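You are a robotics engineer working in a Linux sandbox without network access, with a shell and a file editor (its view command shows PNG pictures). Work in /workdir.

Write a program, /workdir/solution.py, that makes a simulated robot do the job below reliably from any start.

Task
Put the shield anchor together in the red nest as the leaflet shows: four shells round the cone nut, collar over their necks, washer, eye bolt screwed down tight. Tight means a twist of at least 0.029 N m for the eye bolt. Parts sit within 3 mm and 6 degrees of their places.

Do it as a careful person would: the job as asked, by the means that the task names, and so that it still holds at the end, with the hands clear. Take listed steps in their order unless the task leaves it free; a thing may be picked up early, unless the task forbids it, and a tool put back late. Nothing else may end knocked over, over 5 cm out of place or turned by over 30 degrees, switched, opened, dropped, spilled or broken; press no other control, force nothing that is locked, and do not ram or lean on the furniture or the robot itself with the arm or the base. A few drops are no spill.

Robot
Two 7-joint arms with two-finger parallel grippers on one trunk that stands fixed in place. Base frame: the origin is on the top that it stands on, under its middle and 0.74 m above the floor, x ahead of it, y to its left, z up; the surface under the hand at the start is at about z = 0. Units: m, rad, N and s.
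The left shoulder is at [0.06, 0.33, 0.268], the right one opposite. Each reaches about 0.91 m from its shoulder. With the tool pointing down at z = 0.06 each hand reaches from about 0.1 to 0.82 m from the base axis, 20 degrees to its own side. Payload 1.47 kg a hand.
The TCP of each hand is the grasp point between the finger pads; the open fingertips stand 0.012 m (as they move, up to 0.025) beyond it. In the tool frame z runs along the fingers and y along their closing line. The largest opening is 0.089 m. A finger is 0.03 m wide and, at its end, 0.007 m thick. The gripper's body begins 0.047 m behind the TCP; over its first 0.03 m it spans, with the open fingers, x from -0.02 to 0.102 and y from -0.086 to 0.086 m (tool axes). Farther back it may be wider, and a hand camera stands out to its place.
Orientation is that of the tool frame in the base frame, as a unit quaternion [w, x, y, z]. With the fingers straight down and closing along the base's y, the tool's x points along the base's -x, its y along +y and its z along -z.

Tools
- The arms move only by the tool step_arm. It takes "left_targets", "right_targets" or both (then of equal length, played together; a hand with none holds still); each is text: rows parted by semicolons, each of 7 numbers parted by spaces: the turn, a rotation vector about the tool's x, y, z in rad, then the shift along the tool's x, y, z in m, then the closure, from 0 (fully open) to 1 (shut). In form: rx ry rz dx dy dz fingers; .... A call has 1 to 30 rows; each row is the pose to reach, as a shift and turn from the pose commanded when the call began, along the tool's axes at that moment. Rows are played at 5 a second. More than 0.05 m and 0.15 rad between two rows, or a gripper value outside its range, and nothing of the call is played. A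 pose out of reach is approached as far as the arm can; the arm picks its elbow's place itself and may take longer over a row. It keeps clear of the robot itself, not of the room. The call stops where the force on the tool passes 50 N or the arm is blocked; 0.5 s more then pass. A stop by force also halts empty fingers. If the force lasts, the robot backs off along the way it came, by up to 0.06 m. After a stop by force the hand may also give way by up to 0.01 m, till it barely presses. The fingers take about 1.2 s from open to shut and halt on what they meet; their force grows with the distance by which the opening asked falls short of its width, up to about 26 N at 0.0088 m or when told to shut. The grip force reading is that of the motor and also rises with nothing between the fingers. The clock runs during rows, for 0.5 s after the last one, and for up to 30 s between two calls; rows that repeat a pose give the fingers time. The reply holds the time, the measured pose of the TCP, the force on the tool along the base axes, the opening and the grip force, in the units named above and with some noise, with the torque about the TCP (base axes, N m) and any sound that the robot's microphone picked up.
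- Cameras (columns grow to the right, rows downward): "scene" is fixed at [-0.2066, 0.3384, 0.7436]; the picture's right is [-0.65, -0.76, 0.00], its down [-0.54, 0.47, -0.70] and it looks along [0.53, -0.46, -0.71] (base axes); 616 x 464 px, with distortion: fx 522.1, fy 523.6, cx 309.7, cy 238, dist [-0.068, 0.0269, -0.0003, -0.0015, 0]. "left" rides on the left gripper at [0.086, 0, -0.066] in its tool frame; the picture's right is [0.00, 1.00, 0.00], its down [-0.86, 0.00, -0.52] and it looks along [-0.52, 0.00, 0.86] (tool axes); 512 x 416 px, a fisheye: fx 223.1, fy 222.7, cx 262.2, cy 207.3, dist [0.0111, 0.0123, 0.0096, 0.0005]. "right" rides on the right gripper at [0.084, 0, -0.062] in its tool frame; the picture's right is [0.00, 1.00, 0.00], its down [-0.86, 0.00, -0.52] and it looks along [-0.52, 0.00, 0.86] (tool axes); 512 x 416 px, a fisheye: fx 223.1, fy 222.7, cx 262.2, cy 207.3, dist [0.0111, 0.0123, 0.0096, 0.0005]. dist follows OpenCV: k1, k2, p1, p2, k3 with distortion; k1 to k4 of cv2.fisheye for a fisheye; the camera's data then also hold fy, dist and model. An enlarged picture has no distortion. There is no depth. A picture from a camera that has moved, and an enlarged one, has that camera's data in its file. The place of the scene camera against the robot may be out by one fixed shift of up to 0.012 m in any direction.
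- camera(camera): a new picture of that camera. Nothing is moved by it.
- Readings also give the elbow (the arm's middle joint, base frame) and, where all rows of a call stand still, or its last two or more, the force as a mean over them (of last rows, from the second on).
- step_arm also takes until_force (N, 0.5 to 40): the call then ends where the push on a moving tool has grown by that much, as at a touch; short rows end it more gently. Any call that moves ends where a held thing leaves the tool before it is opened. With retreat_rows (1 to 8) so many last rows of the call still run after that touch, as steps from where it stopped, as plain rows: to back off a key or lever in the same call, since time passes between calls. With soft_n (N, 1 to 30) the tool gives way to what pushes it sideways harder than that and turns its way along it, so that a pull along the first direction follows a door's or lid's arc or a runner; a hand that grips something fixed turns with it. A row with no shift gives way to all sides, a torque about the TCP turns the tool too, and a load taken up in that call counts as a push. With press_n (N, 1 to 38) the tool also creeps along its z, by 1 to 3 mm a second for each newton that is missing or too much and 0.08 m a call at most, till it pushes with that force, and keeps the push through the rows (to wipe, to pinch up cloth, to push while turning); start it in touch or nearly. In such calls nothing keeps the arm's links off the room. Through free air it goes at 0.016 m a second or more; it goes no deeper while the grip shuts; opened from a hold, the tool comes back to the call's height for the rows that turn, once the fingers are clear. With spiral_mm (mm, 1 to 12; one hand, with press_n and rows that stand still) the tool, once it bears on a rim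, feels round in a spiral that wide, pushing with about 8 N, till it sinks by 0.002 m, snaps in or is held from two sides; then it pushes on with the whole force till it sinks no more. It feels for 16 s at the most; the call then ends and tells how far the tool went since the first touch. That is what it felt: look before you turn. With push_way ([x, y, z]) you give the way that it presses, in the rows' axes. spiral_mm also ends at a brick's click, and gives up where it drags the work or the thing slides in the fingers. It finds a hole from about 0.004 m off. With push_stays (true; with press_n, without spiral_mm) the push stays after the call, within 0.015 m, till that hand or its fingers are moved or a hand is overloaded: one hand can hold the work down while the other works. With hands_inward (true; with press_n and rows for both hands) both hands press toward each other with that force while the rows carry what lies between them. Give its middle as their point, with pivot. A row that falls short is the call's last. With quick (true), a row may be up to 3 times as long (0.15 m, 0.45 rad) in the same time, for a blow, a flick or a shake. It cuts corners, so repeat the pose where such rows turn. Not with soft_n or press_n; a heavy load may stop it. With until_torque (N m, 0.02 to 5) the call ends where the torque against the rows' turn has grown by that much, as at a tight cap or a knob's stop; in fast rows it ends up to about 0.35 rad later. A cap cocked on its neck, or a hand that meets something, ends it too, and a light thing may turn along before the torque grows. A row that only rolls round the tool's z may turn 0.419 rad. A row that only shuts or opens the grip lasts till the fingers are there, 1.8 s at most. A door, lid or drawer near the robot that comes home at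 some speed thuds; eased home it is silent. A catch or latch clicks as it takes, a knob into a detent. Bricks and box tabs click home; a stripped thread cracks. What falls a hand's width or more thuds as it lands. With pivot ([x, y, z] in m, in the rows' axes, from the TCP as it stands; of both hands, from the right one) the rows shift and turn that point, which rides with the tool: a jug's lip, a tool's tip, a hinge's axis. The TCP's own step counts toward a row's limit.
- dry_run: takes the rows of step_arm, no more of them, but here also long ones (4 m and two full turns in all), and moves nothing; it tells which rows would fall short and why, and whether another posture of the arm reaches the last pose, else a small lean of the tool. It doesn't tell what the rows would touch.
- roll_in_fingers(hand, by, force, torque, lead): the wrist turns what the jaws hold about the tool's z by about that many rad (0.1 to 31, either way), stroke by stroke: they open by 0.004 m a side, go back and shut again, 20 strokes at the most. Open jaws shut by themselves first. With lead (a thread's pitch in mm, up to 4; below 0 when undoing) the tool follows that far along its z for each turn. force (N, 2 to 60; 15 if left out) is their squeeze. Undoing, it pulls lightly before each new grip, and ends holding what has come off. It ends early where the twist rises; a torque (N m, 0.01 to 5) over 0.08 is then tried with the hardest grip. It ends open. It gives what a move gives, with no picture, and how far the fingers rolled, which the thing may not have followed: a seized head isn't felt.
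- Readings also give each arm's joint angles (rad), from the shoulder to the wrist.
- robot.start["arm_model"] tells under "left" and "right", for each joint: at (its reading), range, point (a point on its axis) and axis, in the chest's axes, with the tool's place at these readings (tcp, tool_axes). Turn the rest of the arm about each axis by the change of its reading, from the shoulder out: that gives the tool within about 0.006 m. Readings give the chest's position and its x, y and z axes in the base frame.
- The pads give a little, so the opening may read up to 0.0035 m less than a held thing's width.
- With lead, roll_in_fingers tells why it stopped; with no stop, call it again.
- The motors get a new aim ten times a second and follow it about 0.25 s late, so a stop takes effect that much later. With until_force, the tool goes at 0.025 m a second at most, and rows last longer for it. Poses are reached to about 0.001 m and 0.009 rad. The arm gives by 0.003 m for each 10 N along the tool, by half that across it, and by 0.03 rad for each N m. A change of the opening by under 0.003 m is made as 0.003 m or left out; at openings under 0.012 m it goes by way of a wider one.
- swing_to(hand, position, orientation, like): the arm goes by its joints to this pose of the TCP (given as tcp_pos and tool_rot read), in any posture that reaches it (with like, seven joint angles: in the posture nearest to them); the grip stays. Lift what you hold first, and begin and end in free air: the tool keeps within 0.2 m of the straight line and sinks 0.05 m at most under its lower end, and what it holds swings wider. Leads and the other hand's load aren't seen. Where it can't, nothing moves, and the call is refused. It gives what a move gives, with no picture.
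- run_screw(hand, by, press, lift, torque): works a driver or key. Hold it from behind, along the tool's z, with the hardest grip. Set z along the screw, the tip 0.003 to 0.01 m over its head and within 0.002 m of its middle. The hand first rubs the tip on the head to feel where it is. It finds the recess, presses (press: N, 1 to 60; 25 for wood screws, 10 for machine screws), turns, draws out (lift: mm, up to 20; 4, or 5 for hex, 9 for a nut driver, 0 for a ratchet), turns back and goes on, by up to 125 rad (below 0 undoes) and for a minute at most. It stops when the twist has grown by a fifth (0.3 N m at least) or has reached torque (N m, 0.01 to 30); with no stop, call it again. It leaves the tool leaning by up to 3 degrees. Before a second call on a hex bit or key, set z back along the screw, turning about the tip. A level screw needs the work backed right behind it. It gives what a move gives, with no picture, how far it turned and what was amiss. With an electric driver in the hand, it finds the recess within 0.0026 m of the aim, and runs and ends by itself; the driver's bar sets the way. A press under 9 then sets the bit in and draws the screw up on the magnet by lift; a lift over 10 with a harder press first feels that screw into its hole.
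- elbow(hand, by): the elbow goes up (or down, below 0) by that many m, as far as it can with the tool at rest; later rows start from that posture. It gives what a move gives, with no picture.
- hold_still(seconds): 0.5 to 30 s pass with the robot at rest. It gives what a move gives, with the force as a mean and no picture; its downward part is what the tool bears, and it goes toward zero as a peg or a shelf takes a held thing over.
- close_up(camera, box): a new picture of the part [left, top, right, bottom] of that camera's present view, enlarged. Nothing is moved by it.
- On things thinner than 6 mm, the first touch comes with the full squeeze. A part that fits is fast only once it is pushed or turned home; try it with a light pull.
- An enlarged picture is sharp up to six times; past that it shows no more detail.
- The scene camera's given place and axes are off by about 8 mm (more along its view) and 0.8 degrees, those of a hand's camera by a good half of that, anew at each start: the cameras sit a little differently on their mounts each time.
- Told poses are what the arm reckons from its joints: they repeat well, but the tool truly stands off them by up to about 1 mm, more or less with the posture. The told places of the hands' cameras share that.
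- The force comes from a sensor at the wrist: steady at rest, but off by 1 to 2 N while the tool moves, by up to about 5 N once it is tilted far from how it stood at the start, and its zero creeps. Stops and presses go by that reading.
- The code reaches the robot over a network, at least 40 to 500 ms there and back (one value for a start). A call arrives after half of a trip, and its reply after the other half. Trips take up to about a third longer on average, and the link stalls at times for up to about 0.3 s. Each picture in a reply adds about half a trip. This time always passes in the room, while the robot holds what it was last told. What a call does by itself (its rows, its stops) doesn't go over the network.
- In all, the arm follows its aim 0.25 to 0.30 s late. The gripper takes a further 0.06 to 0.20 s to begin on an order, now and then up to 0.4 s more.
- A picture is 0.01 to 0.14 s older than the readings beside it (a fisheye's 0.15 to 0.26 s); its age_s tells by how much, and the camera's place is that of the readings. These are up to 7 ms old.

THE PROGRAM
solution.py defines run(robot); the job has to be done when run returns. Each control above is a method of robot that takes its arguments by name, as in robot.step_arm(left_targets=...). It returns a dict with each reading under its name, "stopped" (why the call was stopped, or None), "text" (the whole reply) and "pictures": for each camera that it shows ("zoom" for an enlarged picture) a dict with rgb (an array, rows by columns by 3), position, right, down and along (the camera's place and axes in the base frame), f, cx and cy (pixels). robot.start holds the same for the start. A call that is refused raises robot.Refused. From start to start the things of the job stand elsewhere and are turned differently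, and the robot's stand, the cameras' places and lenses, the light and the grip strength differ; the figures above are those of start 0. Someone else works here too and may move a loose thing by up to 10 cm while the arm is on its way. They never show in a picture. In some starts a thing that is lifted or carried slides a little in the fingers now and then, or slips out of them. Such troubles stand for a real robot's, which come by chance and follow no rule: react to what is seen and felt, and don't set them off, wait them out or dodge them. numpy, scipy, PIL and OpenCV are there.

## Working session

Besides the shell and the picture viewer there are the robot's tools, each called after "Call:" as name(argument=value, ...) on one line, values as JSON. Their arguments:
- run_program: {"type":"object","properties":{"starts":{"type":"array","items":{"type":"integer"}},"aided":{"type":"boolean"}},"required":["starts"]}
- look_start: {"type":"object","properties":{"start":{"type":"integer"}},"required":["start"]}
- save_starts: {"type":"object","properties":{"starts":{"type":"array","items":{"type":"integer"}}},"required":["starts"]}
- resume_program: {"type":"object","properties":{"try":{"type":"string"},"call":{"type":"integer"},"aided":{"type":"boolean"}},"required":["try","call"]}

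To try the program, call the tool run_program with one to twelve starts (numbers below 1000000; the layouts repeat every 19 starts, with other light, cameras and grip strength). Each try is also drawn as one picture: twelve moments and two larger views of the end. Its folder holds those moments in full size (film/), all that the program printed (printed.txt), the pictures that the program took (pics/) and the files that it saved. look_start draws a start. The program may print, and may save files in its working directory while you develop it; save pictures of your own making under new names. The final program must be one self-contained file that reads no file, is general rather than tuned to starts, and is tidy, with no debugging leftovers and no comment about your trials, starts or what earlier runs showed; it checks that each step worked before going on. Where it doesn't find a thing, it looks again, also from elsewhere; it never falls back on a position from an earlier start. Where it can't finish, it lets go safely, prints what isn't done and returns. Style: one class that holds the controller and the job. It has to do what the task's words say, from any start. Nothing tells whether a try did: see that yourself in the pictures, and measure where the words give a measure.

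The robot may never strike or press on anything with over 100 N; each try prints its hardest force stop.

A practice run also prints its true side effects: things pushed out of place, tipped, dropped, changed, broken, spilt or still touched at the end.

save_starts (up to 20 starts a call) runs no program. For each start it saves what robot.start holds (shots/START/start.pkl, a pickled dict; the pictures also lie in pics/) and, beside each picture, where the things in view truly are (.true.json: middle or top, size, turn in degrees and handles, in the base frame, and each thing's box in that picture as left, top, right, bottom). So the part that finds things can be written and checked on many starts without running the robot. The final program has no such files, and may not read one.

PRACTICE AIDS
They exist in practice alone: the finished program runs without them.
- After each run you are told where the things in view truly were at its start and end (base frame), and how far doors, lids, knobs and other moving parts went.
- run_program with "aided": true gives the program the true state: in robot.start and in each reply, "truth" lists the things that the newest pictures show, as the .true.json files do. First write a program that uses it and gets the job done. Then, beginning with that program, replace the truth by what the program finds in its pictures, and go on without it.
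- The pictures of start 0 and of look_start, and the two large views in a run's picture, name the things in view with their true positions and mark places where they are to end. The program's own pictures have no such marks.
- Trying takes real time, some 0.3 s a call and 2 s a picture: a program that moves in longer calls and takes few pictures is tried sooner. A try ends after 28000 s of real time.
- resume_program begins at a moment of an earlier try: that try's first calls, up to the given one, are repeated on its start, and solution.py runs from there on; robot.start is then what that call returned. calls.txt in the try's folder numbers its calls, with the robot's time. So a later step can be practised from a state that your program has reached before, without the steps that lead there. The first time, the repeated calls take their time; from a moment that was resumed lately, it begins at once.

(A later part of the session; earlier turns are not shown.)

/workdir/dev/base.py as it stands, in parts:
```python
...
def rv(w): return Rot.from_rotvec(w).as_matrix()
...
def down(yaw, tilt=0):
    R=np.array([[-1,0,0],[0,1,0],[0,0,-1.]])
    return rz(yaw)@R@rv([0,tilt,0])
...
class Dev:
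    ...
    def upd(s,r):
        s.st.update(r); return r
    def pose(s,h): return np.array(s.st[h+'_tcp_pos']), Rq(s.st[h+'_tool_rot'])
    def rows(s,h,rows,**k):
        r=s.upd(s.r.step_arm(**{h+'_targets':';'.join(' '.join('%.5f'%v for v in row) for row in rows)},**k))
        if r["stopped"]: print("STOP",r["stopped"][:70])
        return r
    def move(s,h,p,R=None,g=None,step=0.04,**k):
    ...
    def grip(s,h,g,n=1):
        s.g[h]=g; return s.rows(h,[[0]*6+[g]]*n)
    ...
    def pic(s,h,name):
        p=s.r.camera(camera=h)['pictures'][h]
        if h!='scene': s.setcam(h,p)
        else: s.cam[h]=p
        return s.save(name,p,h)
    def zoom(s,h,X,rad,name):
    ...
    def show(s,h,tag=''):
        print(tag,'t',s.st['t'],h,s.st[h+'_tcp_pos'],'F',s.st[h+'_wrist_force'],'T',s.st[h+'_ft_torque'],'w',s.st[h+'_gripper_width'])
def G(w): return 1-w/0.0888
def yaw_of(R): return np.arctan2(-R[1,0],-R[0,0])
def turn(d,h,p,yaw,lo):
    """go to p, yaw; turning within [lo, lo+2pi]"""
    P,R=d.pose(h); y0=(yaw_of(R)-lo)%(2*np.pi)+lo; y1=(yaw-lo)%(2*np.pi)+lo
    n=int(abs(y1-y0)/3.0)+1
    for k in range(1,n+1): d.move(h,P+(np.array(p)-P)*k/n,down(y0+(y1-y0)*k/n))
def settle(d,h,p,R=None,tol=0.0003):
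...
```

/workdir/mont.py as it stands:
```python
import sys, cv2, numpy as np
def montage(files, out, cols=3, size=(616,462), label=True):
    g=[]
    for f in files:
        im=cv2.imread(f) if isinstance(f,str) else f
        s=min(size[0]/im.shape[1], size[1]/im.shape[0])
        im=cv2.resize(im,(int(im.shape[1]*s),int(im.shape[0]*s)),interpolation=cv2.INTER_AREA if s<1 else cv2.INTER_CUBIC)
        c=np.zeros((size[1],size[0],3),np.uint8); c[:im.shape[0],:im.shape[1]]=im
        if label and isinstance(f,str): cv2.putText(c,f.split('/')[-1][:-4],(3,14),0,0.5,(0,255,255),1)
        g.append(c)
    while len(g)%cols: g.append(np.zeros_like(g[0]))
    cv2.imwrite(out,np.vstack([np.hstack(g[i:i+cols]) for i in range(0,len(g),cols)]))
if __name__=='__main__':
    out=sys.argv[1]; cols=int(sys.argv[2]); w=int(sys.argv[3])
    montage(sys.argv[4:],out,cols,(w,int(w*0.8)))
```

View /workdir/v/a.png

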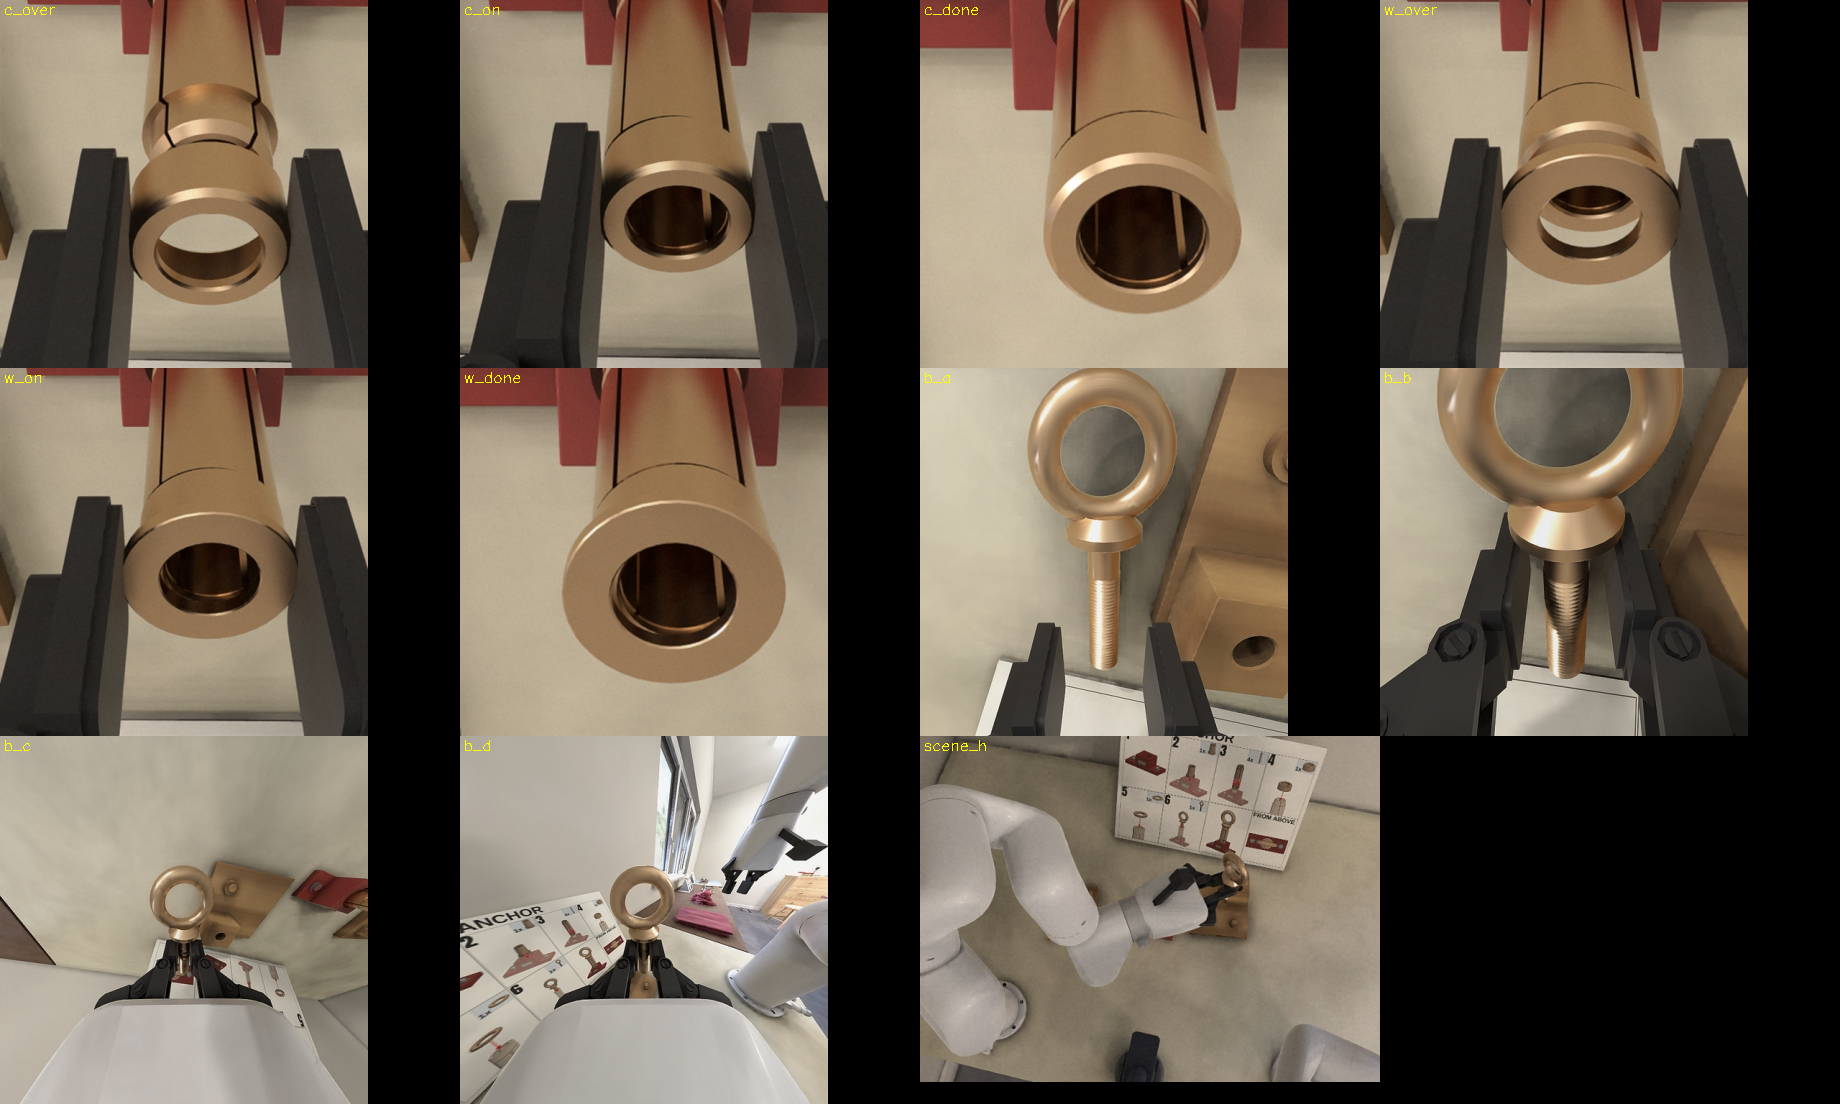

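```bash
cd /workdir; cat > solution.py <<'EOF'
import sys; sys.path.insert(0,'/workdir/dev')
from base import *
def run(robot):
    d=Dev(robot); h='right'; d.g[h]=G(0.032); d.g['left']=1; lo=-5.45
    d.upd(robot.hold_still(seconds=0.5))
    N=np.array([0.31458,0.0449,0]); ny=np.radians(0.43)
    E=np.array([0.3375,-0.091,0.3266]); yaw=np.radians(-135); R=down(yaw)
    d.move(h,[0.25,-0.35,0.45]); turn(d,h,E+[0,0,0.12],yaw,lo); d.show(h); print(d.st['right_joint angles']); d.zoom(h,E-[0,0,0.03],0.075,'h0')
    d.move(h,E+[0,0,0.07],R); d.zoom(h,E-[0,0,0.03],0.075,'h1')
    r=d.move(h,E+[0,0,0.022],R,step=0.005,until_force=4); print(r['text'][-300:]); d.show(h); d.zoom(h,E-[0,0,0.03],0.075,'h2')
    d.grip(h,1); d.show(h,'B'); d.show('left','A'); d.pic('scene','hs')
    d.grip('left',G(0.04)); d.show(h,'B'); P,Rl=d.pose('left'); d.move('left',P-0.06*Rl[:,2]); 
    d.zoom(h,E-[0,0,0.045],0.075,'h3'); d.zoom(h,E-[0,0,0.09],0.035,'h4'); d.zoom('left',E-[0,0,0.03],0.075,'h5')
    d.move('left',P-0.06*Rl[:,2]+[0,0,0.05],Rl@rv([0,-np.pi/2,0])); d.move('left',[0.36,0.33,0.32])
    d.move(h,N+[0,0,0.3]); d.move(h,N+[0,0,0.262],R); settle(d,h,N+[0,0,0.262],R); d.zoom(h,N+[0,0,0.13],0.035,'h6')
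EOF
```

```text
(no output)
```

Call:
resume_program(try="011_start2", call=199)

```text
start 2: the program ran to its end; ended at 308 s after 26 calls; force stops 1, the hardest at 65 N; side effects: shield eye is still touched; picture: runs/012_start2/film.png
truly, at the start (base frame, m): cone nut middle [0.393, 0.089, 0.018], turned -50.0 degrees; shield shell middle [0.269, 0.251, 0.06], turned -166.0 degrees; shield shell middle [0.284, 0.189, 0.06], turned -166.0 degrees; shield shell middle [0.334, 0.268, 0.06], turned -166.0 degrees; shield shell middle [0.35, 0.206, 0.06], turned -166.0 degrees; shield collar middle [0.22, -0.043, 0.006], turned -31.0 degrees; thick washer middle [0.358, -0.139, 0.025], turned -83.0 degrees; eye bolt middle [0.421, -0.2, 0.017], turned -73.0 degrees; shield anchor leaflet middle [0.618, -0.03, 0.133], turned -91.0 degrees; eye bolt holder middle [0.39, -0.101, 0.029], turned -83.0 degrees; shell holder middle [0.309, 0.228, 0.019], turned -76.0 degrees
truly, at the end (base frame, m): cone nut middle [0.315, 0.045, 0.03], turned -48.0 degrees; shield shell middle [0.315, 0.055, 0.063], turned 92.0 degrees; shield shell middle [0.305, 0.045, 0.063], turned -179.0 degrees; shield shell middle [0.315, 0.036, 0.063], turned -90.0 degrees; shield shell middle [0.325, 0.045, 0.063], turned -2.0 degrees; shield collar middle [0.315, 0.045, 0.105], turned -31.0 degrees; thick washer middle [0.314, 0.044, 0.113], turned -83.0 degrees; eye bolt middle [0.315, 0.045, 0.196], turned 45.0 degrees; eye bolt holder middle [0.39, -0.101, 0.029], turned -83.0 degrees; shell holder middle [0.309, 0.228, 0.019], turned -76.0 degrees; shield anchor leaflet middle [0.618, -0.03, 0.133], turned -91.0 degrees
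 t 281.7 right [0.3375, -0.0914, 0.4468] F [0.1, -0.2, 0.3] T [0.02, 0.01, 0.0] w 0.0315
[-0.745, -0.663, 0.864, 1.665, 0.513, 1.908, -0.606]
right_finger_force: 0.1
right_joint angles: [-0.66, -0.805, 0.888, 2.021, 0.595, 1.679, -0.661]
right_elbow: [-0.0641, -0.182, 0.495]
right joints allow a turn about the tool's z of: [4.363, -2.793]
chest position: [0.0, -0.0004, 0.268]
chest axes: [[1.0, 0.0, 0.0], [0.0, 1.0, 0.0], [0.0, 0.0, 1.0]]
 t 286.8 right [0.338, -0.0912, 0.3484] F [0.0, -0.2, 0.0] T [0.02, 0.01, 0.0] w 0.0315
B t 288.7 right [0.3378, -0.0908, 0.3486] F [-0.3, 0.4, 0.1] T [-0.01, 0.05, 0.07] w 0.0123
A t 288.7 left [0.3306, -0.0792, 0.2702] F [0.5, -2.1, -4.7] T [-0.07, -0.04, 0.11] w 0.0148
B t 290.4 right [0.3379, -0.0908, 0.3477] F [0.1, -0.3, 0.1] T [0.03, 0.03, 0.0] w 0.0123
STOP stopped in row 12 (left hand): the force on the tool passed its limit 
settle 3 [-0.82  0.3  -0.2 ]
```

```bash
cd /workdir/runs/012_start2; cat calls.txt | tail -27 | tr '\n' ';'; ls film; python3 /workdir/mont.py /workdir/v/a.png 4 460 h?.png film/0[89]* film/1*
```

```text
199 275.5 s camera;200 276.8 s hold_still;201 278.7 s step_arm;202 281.7 s step_arm;203 281.9 s camera;204 282.3 s close_up;205 283.8 s step_arm;206 283.9 s close_up;207 286.8 s step_arm;208 287.0 s close_up;209 288.7 s step_arm;210 288.9 s camera;211 290.4 s step_arm;212 291.7 s step_arm;213 291.9 s close_up;214 292.2 s close_up;215 292.6 s camera;216 292.9 s close_up;217 295.9 s step_arm;218 298.9 s step_arm;219 301.6 s step_arm;220 302.9 s step_arm;221 304.2 s step_arm;222 305.3 s step_arm;223 306.5 s step_arm;224 307.6 s step_arm;225 307.9 s close_up;00_192s.png
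01_202s.png
02_217s.png
03_229s.png
04_242s.png
05_256s.png
06_256s.png
07_271s.png
08_276s.png
09_289s.png
10_304s.png
11_308s.png
```

View /workdir/v/a.png

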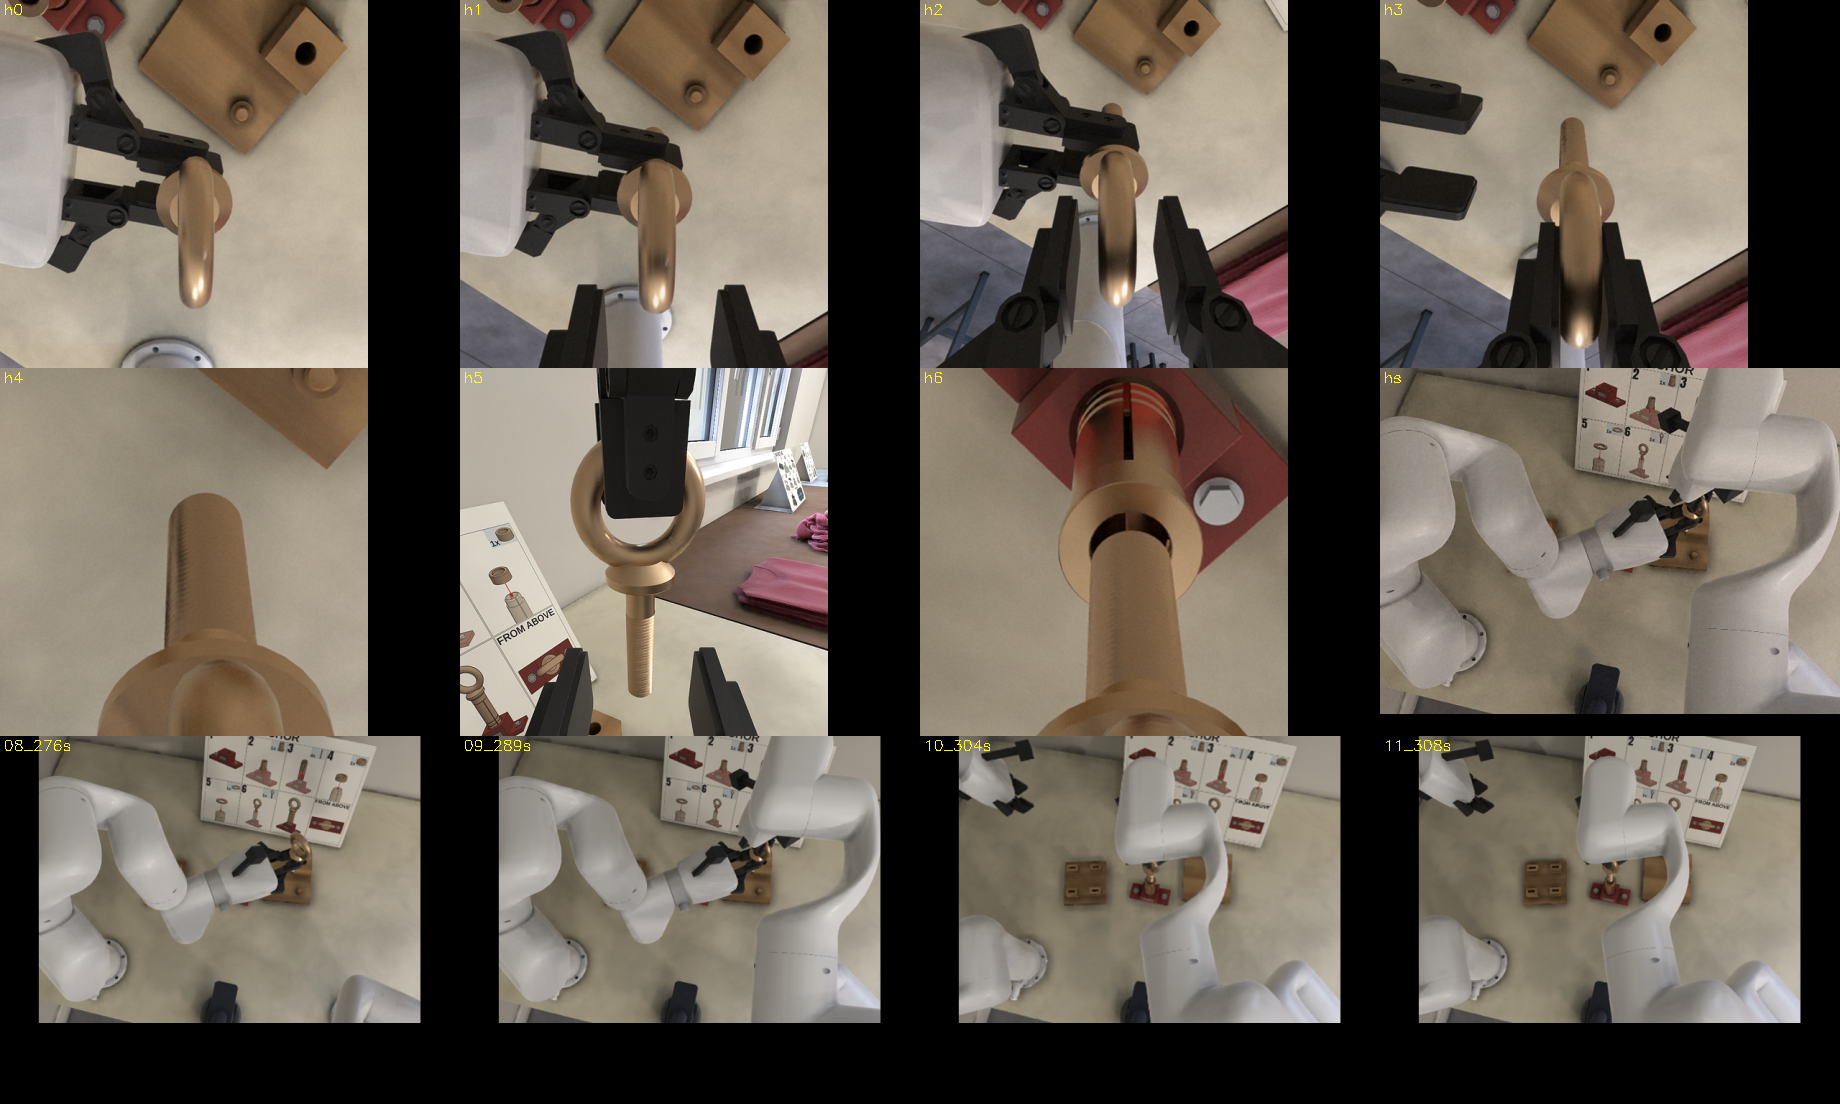

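```bash
cd /workdir; cat > solution.py <<'EOF'
import sys; sys.path.insert(0,'/workdir/dev')
from base import *
def run(robot):
    d=Dev(robot); h='right'; d.g[h]=1; lo=-5.45
    d.upd(robot.hold_still(seconds=0.5))
    N=np.array([0.31458,0.0449,0]); ny=np.radians(0.43)
    yaw=np.radians(-135); R=down(yaw)
    d.move(h,N+[0,0,0.24],R,step=0.001,until_force=3); d.show(h,'in1')
    d.move(h,N+[0,0,0.18],R,step=0.003,until_force=4); d.show(h,'in2'); d.zoom(h,N+[0,0,0.125],0.035,'i0')
    def stroke(a,n,**k):
        r=d.rows(h,[[0,0,a*i/n,0,0,0,1] for i in range(1,n+1)],**k); d.show(h,'stroke yaw %.1f'%np.degrees(yaw_of(d.pose(h)[1]))); print([l for l in r['text'].split('\n') if not l.startswith(('left','right_','chest','t:','right joints'))])
    stroke(np.pi/2,6,press_n=6)
    for k in range(5):
        d.grip(h,G(0.075)); P,R=d.pose(h); d.zoom(h,N+[0,0,0.13],0.05,f's{k}')
        d.rows(h,[[0,0,-np.pi*i/8,0,0,0,G(0.075)] for i in range(1,9)])
        d.grip(h,1); d.show(h,'regrip')
        stroke(np.pi,10,press_n=6)
EOF
```

```text
(no output)
```

Call:
resume_program(try="012_start2", call=225, aided=true)

```text
start 2: the program ran to its end; ended at 372 s after 31 calls; force stops 1, the hardest at 65 N; side effects: shield eye is still touched; picture: runs/013_start2/film.png
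truly, at the start (base frame, m): cone nut middle [0.393, 0.089, 0.018], turned -50.0 degrees; shield shell middle [0.269, 0.251, 0.06], turned -166.0 degrees; shield shell middle [0.284, 0.189, 0.06], turned -166.0 degrees; shield shell middle [0.334, 0.268, 0.06], turned -166.0 degrees; shield shell middle [0.35, 0.206, 0.06], turned -166.0 degrees; shield collar middle [0.22, -0.043, 0.006], turned -31.0 degrees; thick washer middle [0.358, -0.139, 0.025], turned -83.0 degrees; eye bolt middle [0.421, -0.2, 0.017], turned -73.0 degrees; shield anchor leaflet middle [0.618, -0.03, 0.133], turned -91.0 degrees; eye bolt holder middle [0.39, -0.101, 0.029], turned -83.0 degrees; shell holder middle [0.309, 0.228, 0.019], turned -76.0 degrees
truly, at the end (base frame, m): cone nut middle [0.315, 0.045, 0.03], turned -49.0 degrees; shield shell middle [0.305, 0.045, 0.063], turned -178.0 degrees; shield shell middle [0.314, 0.036, 0.063], turned -94.0 degrees; shield shell middle [0.324, 0.045, 0.063], turned -4.0 degrees; shield collar middle [0.314, 0.046, 0.105], turned -30.0 degrees; thick washer middle [0.314, 0.046, 0.113], turned -82.0 degrees; eye bolt middle [0.314, 0.046, 0.114], turned 135.0 degrees; eye bolt holder middle [0.39, -0.101, 0.029], turned -83.0 degrees; shell holder middle [0.309, 0.228, 0.019], turned -76.0 degrees; shield anchor leaflet middle [0.618, -0.03, 0.133], turned -91.0 degrees
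in1 t 314.5 right [0.3141, 0.0452, 0.2401] F [0.2, 0.2, 0.1] T [-0.04, 0.04, 0.01] w 0.0123
STOP stopped in row 21 (right hand): the force on the tool changed by as mu
in2 t 319.6 right [0.3149, 0.045, 0.1859] F [0.2, 0.3, 0.2] T [0.03, 0.04, 0.01] w 0.0123
stroke yaw 134.7 t 322.1 right [0.3143, 0.0458, 0.1853] F [0.3, -0.1, 5.8] T [0.15, 0.1, 0.0] w 0.0123
['stops so far: 1, the hardest at 65 N']
regrip t 329.9 right [0.3137, 0.0454, 0.1807] F [0.5, 0.1, 0.0] T [0.01, 0.05, 0.0] w 0.0123
stroke yaw 134.9 t 332.6 right [0.3149, 0.0454, 0.1799] F [0.7, -0.5, 4.6] T [0.03, -0.07, 0.01] w 0.0123
['stops so far: 1, the hardest at 65 N']
regrip t 339.7 right [0.314, 0.0455, 0.1767] F [0.3, 0.4, -0.1] T [-0.03, 0.03, -0.01] w 0.0123
stroke yaw 135.0 t 342.4 right [0.3148, 0.0458, 0.1753] F [-0.3, -0.4, 5.5] T [0.08, 0.1, 0.0] w 0.0123
['stops so far: 1, the hardest at 65 N']
regrip t 349.2 right [0.3136, 0.0459, 0.1723] F [0.3, 0.1, -0.3] T [0.0, 0.03, 0.0] w 0.012
stroke yaw 135.1 t 351.9 right [0.3146, 0.0455, 0.1714] F [0.9, -0.5, 5.3] T [-0.04, -0.02, -0.01] w 0.012
['stops so far: 1, the hardest at 65 N']
regrip t 359.0 right [0.3133, 0.0457, 0.168] F [0.3, 0.1, 0.2] T [0.04, 0.03, 0.01] w 0.0127
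stroke yaw 135.0 t 361.8 right [0.3149, 0.0452, 0.167] F [1.4, -0.7, 5.2] T [-0.07, -0.09, -0.01] w 0.0127
['stops so far: 1, the hardest at 65 N']
regrip t 368.7 right [0.3137, 0.0452, 0.1636] F [0.5, -0.1, -0.1] T [0.06, 0.05, 0.0] w 0.0127
stroke yaw 134.6 t 371.4 right [0.3146, 0.0461, 0.1628] F [0.6, -0.3, 4.8] T [0.01, -0.03, 0.01] w 0.0127
['stops so far: 1, the hardest at 65 N']
```

```bash
cd /workdir; tail -1 runs/013_start2/calls.txt; cat > solution.py <<'EOF'
import sys; sys.path.insert(0,'/workdir/dev')
from base import *
def run(robot):
    d=Dev(robot); h='right'; d.g[h]=1; lo=-5.45
    d.upd(robot.hold_still(seconds=0.5))
    N=np.array([0.31458,0.0449,0]); ny=np.radians(0.43)
    def truth():
        r=robot.camera(camera='right'); print([(t['name'][-6:],t['centre'][2],t['yaw']) for t in r['truth'] if t['name'] in('shield shell','cone nut','eye bolt','thick washer','shield collar')])
    def stroke(a,n,**k):
        r=d.rows(h,[[0,0,a*i/n,0,0,0.002*a*i/n/2/np.pi,1] for i in range(1,n+1)],**k); d.show(h,'stroke yaw %.1f'%np.degrees(yaw_of(d.pose(h)[1]))); return r
    z=0.18
    for k in range(9):
        d.grip(h,G(0.075)); 
        P,R=d.pose(h); a=(yaw_of(R)-lo)%(2*np.pi)+lo
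        d.rows(h,[[0,0,-np.pi*i/8,0,0,0,G(0.075)] for i in range(1,9)]); z-=0.001
        d.move(h,N+[0,0,z]); settle(d,h,N+[0,0,z]); truth()
        d.grip(h,1); d.show(h,'regrip')
        r=stroke(np.pi,14,until_torque=0.06)
        if r['stopped']: break
    truth(); d.upd(robot.hold_still(seconds=1)); d.show(h)
    for k in range(8):
        stroke(0.05,2); truth()
    d.grip(h,G(0.075)); d.zoom(h,N+[0,0,0.11],0.05,'end'); truth()
EOF
```

```text
256 371.4 s step_arm
```

Call:
resume_program(try="013_start2", call=256, aided=true)

```text
start 2: the program ran to its end; ended at 505 s after 91 calls; force stops 0; side effects: none; picture: runs/014_start2/film.png
truly, at the start (base frame, m): cone nut middle [0.393, 0.089, 0.018], turned -50.0 degrees; shield shell middle [0.269, 0.251, 0.06], turned -166.0 degrees; shield shell middle [0.284, 0.189, 0.06], turned -166.0 degrees; shield shell middle [0.334, 0.268, 0.06], turned -166.0 degrees; shield shell middle [0.35, 0.206, 0.06], turned -166.0 degrees; shield collar middle [0.22, -0.043, 0.006], turned -31.0 degrees; thick washer middle [0.358, -0.139, 0.025], turned -83.0 degrees; eye bolt middle [0.421, -0.2, 0.017], turned -73.0 degrees; shield anchor leaflet middle [0.618, -0.03, 0.133], turned -91.0 degrees; eye bolt holder middle [0.39, -0.101, 0.029], turned -83.0 degrees; shell holder middle [0.309, 0.228, 0.019], turned -76.0 degrees
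truly, at the end (base frame, m): shield shell middle [0.306, 0.043, 0.063], turned -166.0 degrees; shield shell middle [0.318, 0.036, 0.063], turned -73.0 degrees; shield shell middle [0.324, 0.047, 0.063], turned 11.0 degrees; shield shell middle [0.313, 0.054, 0.063], turned 101.0 degrees; shield collar middle [0.315, 0.044, 0.105], turned 74.0 degrees; thick washer middle [0.315, 0.044, 0.112], turned 23.0 degrees; eye bolt middle [0.315, 0.045, 0.107], turned 142.0 degrees; eye bolt holder middle [0.39, -0.101, 0.029], turned -83.0 degrees; shell holder middle [0.309, 0.228, 0.019], turned -76.0 degrees; shield anchor leaflet middle [0.618, -0.03, 0.133], turned -91.0 degrees
.04, 0.02, 0.0] w 0.0123
stroke yaw 162.2 t 491.7 right [0.3146, 0.0455, 0.1714] F [-0.4, 0.2, 0.2] T [-0.03, 0.01, 0.01] w 0.0123
[(' shell', 0.063, -147.0), (' shell', 0.063, -53.0), (' shell', 0.063, 31.0), (' shell', 0.063, 121.0), ('collar', 0.105, 94.0), ('washer', 0.112, 43.0), ('e bolt', 0.107, 162.0)]
stroke yaw 159.3 t 493.1 right [0.3148, 0.0455, 0.1714] F [0.3, 0.7, 0.1] T [-0.06, 0.02, 0.02] w 0.0123
[(' shell', 0.063, -150.0), (' shell', 0.063, -56.0), (' shell', 0.063, 28.0), (' shell', 0.063, 118.0), ('collar', 0.105, 91.0), ('washer', 0.112, 40.0), ('e bolt', 0.107, 159.0)]
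stroke yaw 156.5 t 494.6 right [0.3147, 0.0454, 0.1714] F [0.1, 0.1, -0.2] T [-0.04, 0.01, 0.04] w 0.0123
[(' shell', 0.063, -152.0), (' shell', 0.063, -59.0), (' shell', 0.063, 25.0), (' shell', 0.063, 115.0), ('collar', 0.105, 88.0), ('washer', 0.112, 37.0), ('e bolt', 0.107, 156.0)]
stroke yaw 153.6 t 496.0 right [0.3147, 0.0455, 0.1714] F [0.2, -0.2, 0.1] T [-0.04, 0.06, 0.01] w 0.0123
[(' shell', 0.063, -155.0), (' shell', 0.063, -62.0), (' shell', 0.063, 23.0), (' shell', 0.063, 112.0), ('collar', 0.105, 86.0), ('washer', 0.112, 35.0), ('e bolt', 0.107, 154.0)]
stroke yaw 150.8 t 497.5 right [0.3146, 0.0454, 0.1714] F [0.0, 0.5, 0.1] T [-0.05, 0.02, 0.04] w 0.0123
[(' shell', 0.063, -158.0), (' shell', 0.063, -65.0), (' shell', 0.063, 20.0), (' shell', 0.063, 110.0), ('collar', 0.105, 83.0), ('washer', 0.112, 32.0), ('e bolt', 0.107, 151.0)]
stroke yaw 148.0 t 498.9 right [0.3146, 0.0454, 0.1714] F [0.2, -0.2, 0.2] T [-0.01, 0.04, 0.03] w 0.0123
[(' shell', 0.063, -161.0), (' shell', 0.063, -67.0), (' shell', 0.063, 17.0), (' shell', 0.063, 107.0), ('collar', 0.105, 80.0), ('washer', 0.112, 29.0), ('e bolt', 0.107, 148.0)]
stroke yaw 145.1 t 500.3 right [0.3146, 0.0453, 0.1714] F [0.3, -0.3, 0.0] T [-0.02, 0.02, 0.03] w 0.0123
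[(' shell', 0.063, -164.0), (' shell', 0.063, -70.0), (' shell', 0.063, 14.0), (' shell', 0.063, 104.0), ('collar', 0.105, 77.0), ('washer', 0.112, 26.0), ('e bolt', 0.107, 145.0)]
stroke yaw 142.4 t 501.8 right [0.3147, 0.0453, 0.1714] F [-0.1, -0.1, -0.3] T [0.0, 0.03, 0.03] w 0.0123
[(' shell', 0.063, -166.0), (' shell', 0.063, -73.0), (' shell', 0.063, 11.0), (' shell', 0.063, 101.0), ('collar', 0.105, 74.0), ('washer', 0.112, 23.0), ('e bolt', 0.107, 142.0)]
[(' shell', 0.063, -166.0), (' shell', 0.063, -73.0), (' shell', 0.063, 11.0), (' shell', 0.063, 101.0), ('collar', 0.105, 74.0), ('washer', 0.112, 23.0), ('e bolt', 0.107, 142.0)]
```

```bash
cd /workdir/runs/014_start2; grep -v settle printed.txt | cut -c1-220 | head -40; python3 /workdir/mont.py /workdir/v/a.png 2 560 end.png film/11*
```

```text
[(' shell', 0.063, 89.0), (' shell', 0.063, -178.0), (' shell', 0.063, -94.0), (' shell', 0.063, -4.0), ('collar', 0.105, -30.0), ('washer', 0.113, -82.0), ('e bolt', 0.114, 134.0)]
regrip t 385.0 right [0.3147, 0.0445, 0.1788] F [0.4, -0.1, 0.0] T [0.05, 0.05, 0.01] w 0.0123
stroke yaw 134.5 t 388.7 right [0.3144, 0.0454, 0.1781] F [-0.6, 1.9, -0.2] T [0.15, 0.06, 0.01] w 0.0123
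[(' shell', 0.063, 88.0), (' shell', 0.063, -178.0), (' shell', 0.063, -94.0), (' shell', 0.063, -4.0), ('collar', 0.105, -31.0), ('washer', 0.113, -82.0), ('e bolt', 0.113, -46.0)]
regrip t 399.7 right [0.3149, 0.0447, 0.1778] F [0.2, 0.4, 0.0] T [-0.03, 0.01, 0.0] w 0.0123
stroke yaw 134.4 t 403.2 right [0.3143, 0.0451, 0.177] F [-0.4, 1.9, 0.0] T [0.18, 0.12, 0.0] w 0.0123
[(' shell', 0.063, 88.0), (' shell', 0.063, -179.0), (' shell', 0.063, -95.0), (' shell', 0.063, -5.0), ('collar', 0.105, -31.0), ('washer', 0.113, -83.0), ('e bolt', 0.112, 134.0)]
regrip t 410.9 right [0.3147, 0.0449, 0.1774] F [0.7, 0.0, 2.3] T [0.04, 0.02, -0.01] w 0.0123
stroke yaw 134.5 t 414.4 right [0.3143, 0.0447, 0.1765] F [0.0, 1.5, 0.3] T [0.21, -0.05, 0.0] w 0.0123
[(' shell', 0.063, 87.0), (' shell', 0.063, -179.0), (' shell', 0.063, -95.0), (' shell', 0.063, -5.0), ('collar', 0.105, -32.0), ('washer', 0.113, -83.0), ('e bolt', 0.111, -46.0)]
regrip t 423.4 right [0.3144, 0.0449, 0.1757] F [0.2, 0.1, 0.0] T [0.03, 0.02, 0.01] w 0.0123
stroke yaw 134.5 t 426.9 right [0.3145, 0.0454, 0.1748] F [0.0, 0.5, 0.1] T [0.18, 0.11, 0.0] w 0.0123
[(' shell', 0.063, 87.0), (' shell', 0.063, -179.0), (' shell', 0.063, -95.0), (' shell', 0.063, -5.0), ('collar', 0.105, -32.0), ('washer', 0.113, -83.0), ('e bolt', 0.11, 134.0)]
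regrip t 439.1 right [0.3138, 0.0453, 0.175] F [0.1, 0.2, 0.1] T [0.0, 0.0, 0.01] w 0.0123
stroke yaw 134.5 t 442.7 right [0.3146, 0.0455, 0.1743] F [0.2, 1.1, 2.6] T [0.2, 0.13, -0.01] w 0.0123
[(' shell', 0.063, 87.0), (' shell', 0.063, -179.0), (' shell', 0.063, -95.0), (' shell', 0.063, -5.0), ('collar', 0.105, -32.0), ('washer', 0.113, -83.0), ('e bolt', 0.109, -45.0)]
regrip t 455.1 right [0.3138, 0.0454, 0.1745] F [0.5, 0.2, -0.2] T [0.01, 0.06, 0.0] w 0.0123
stroke yaw 134.6 t 458.6 right [0.3141, 0.0458, 0.1735] F [-0.4, 0.8, 2.7] T [0.06, 0.02, -0.01] w 0.0123
[(' shell', 0.063, 87.0), (' shell', 0.063, -179.0), (' shell', 0.063, -95.0), (' shell', 0.063, -5.0), ('collar', 0.105, -32.0), ('washer', 0.113, -83.0), ('e bolt', 0.108, 134.0)]
regrip t 470.8 right [0.3147, 0.0449, 0.1726] F [0.5, 0.4, 0.1] T [-0.01, 0.08, 0.0] w 0.0123
stroke yaw 134.7 t 475.5 right [0.3148, 0.0453, 0.1722] F [-0.5, 0.9, -0.1] T [0.22, 0.1, 0.03] w 0.0123
[(' shell', 0.063, 5.0), (' shell', 0.063, 98.0), (' shell', 0.063, -178.0), (' shell', 0.063, -88.0), ('collar', 0.105, -114.0), ('washer', 0.112, -166.0), ('e bolt', 0.107, -45.0)]
regrip t 483.2 right [0.3149, 0.0451, 0.1713] F [0.2, 0.0, 0.1] T [-0.04, 0.04, 0.0] w 0.0123
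STOP stopped in row 13 (right hand): the torque grew by the amount asked; t
stroke yaw 164.9 t 488.5 right [0.315, 0.0452, 0.1714] F [-0.1, -0.2, 0.5] T [-0.03, 0.02, -0.02] w 0.0123
[(' shell', 0.063, -144.0), (' shell', 0.063, -51.0), (' shell', 0.063, 34.0), (' shell', 0.063, 124.0), ('collar', 0.105, 97.0), ('washer', 0.112, 46.0), ('e bolt', 0.107, 165.0)]
 t 490.5 right [0.3149, 0.0453, 0.1714] F [0.3, -0.7, 0.0] T [-0.04, 0.02, 0.0] w 0.0123
stroke yaw 162.2 t 491.7 right [0.3146, 0.0455, 0.1714] F [-0.4, 0.2, 0.2] T [-0.03, 0.01, 0.01] w 0.0123
[(' shell', 0.063, -147.0), (' shell', 0.063, -53.0), (' shell', 0.063, 31.0), (' shell', 0.063, 121.0), ('collar', 0.105, 94.0), ('washer', 0.112, 43.0), ('e bolt', 0.107, 162.0)]
stroke yaw 159.3 t 493.1 right [0.3148, 0.0455, 0.1714] F [0.3, 0.7, 0.1] T [-0.06, 0.02, 0.02] w 0.0123
[(' shell', 0.063, -150.0), (' shell', 0.063, -56.0), (' shell', 0.063, 28.0), (' shell', 0.063, 118.0), ('collar', 0.105, 91.0), ('washer', 0.112, 40.0), ('e bolt', 0.107, 159.0)]
stroke yaw 156.5 t 494.6 right [0.3147, 0.0454, 0.1714] F [0.1, 0.1, -0.2] T [-0.04, 0.01, 0.04] w 0.0123
[(' shell', 0.063, -152.0), (' shell', 0.063, -59.0), (' shell', 0.063, 25.0), (' shell', 0.063, 115.0), ('collar', 0.105, 88.0), ('washer', 0.112, 37.0), ('e bolt', 0.107, 156.0)]
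stroke yaw 153.6 t 496.0 right [0.3147, 0.0455, 0.1714] F [0.2, -0.2, 0.1] T [-0.04, 0.06, 0.01] w 0.0123
[(' shell', 0.063, -155.0), (' shell', 0.063, -62.0), (' shell', 0.063, 23.0), (' shell', 0.063, 112.0), ('collar', 0.105, 86.0), ('washer', 0.112, 35.0), ('e bolt', 0.107, 154.0)]
stroke yaw 150.8 t 497.5 right [0.3146, 0.0454, 0.1714] F [0.0, 0.5, 0.1] T [-0.05, 0.02, 0.04] w 0.0123
[(' shell', 0.063, -158.0), (' shell', 0.063, -65.0), (' shell', 0.063, 20.0), (' shell', 0.063, 110.0), ('collar', 0.105, 83.0), ('washer', 0.112, 32.0), ('e bolt', 0.107, 151.0)]
stroke yaw 148.0 t 498.9 right [0.3146, 0.0454, 0.1714] F [0.2, -0.2, 0.2] T [-0.01, 0.04, 0.03] w 0.0123
[(' shell', 0.063, -161.0), (' shell', 0.063, -67.0), (' shell', 0.063, 17.0), (' shell', 0.063, 107.0), ('collar', 0.105, 80.0), ('washer', 0.112, 29.0), ('e bolt', 0.107, 148.0)]
stroke yaw 145.1 t 500.3 right [0.3146, 0.0453, 0.1714] F [0.3, -0.3, 0.0] T [-0.02, 0.02, 0.03] w 0.0123
```

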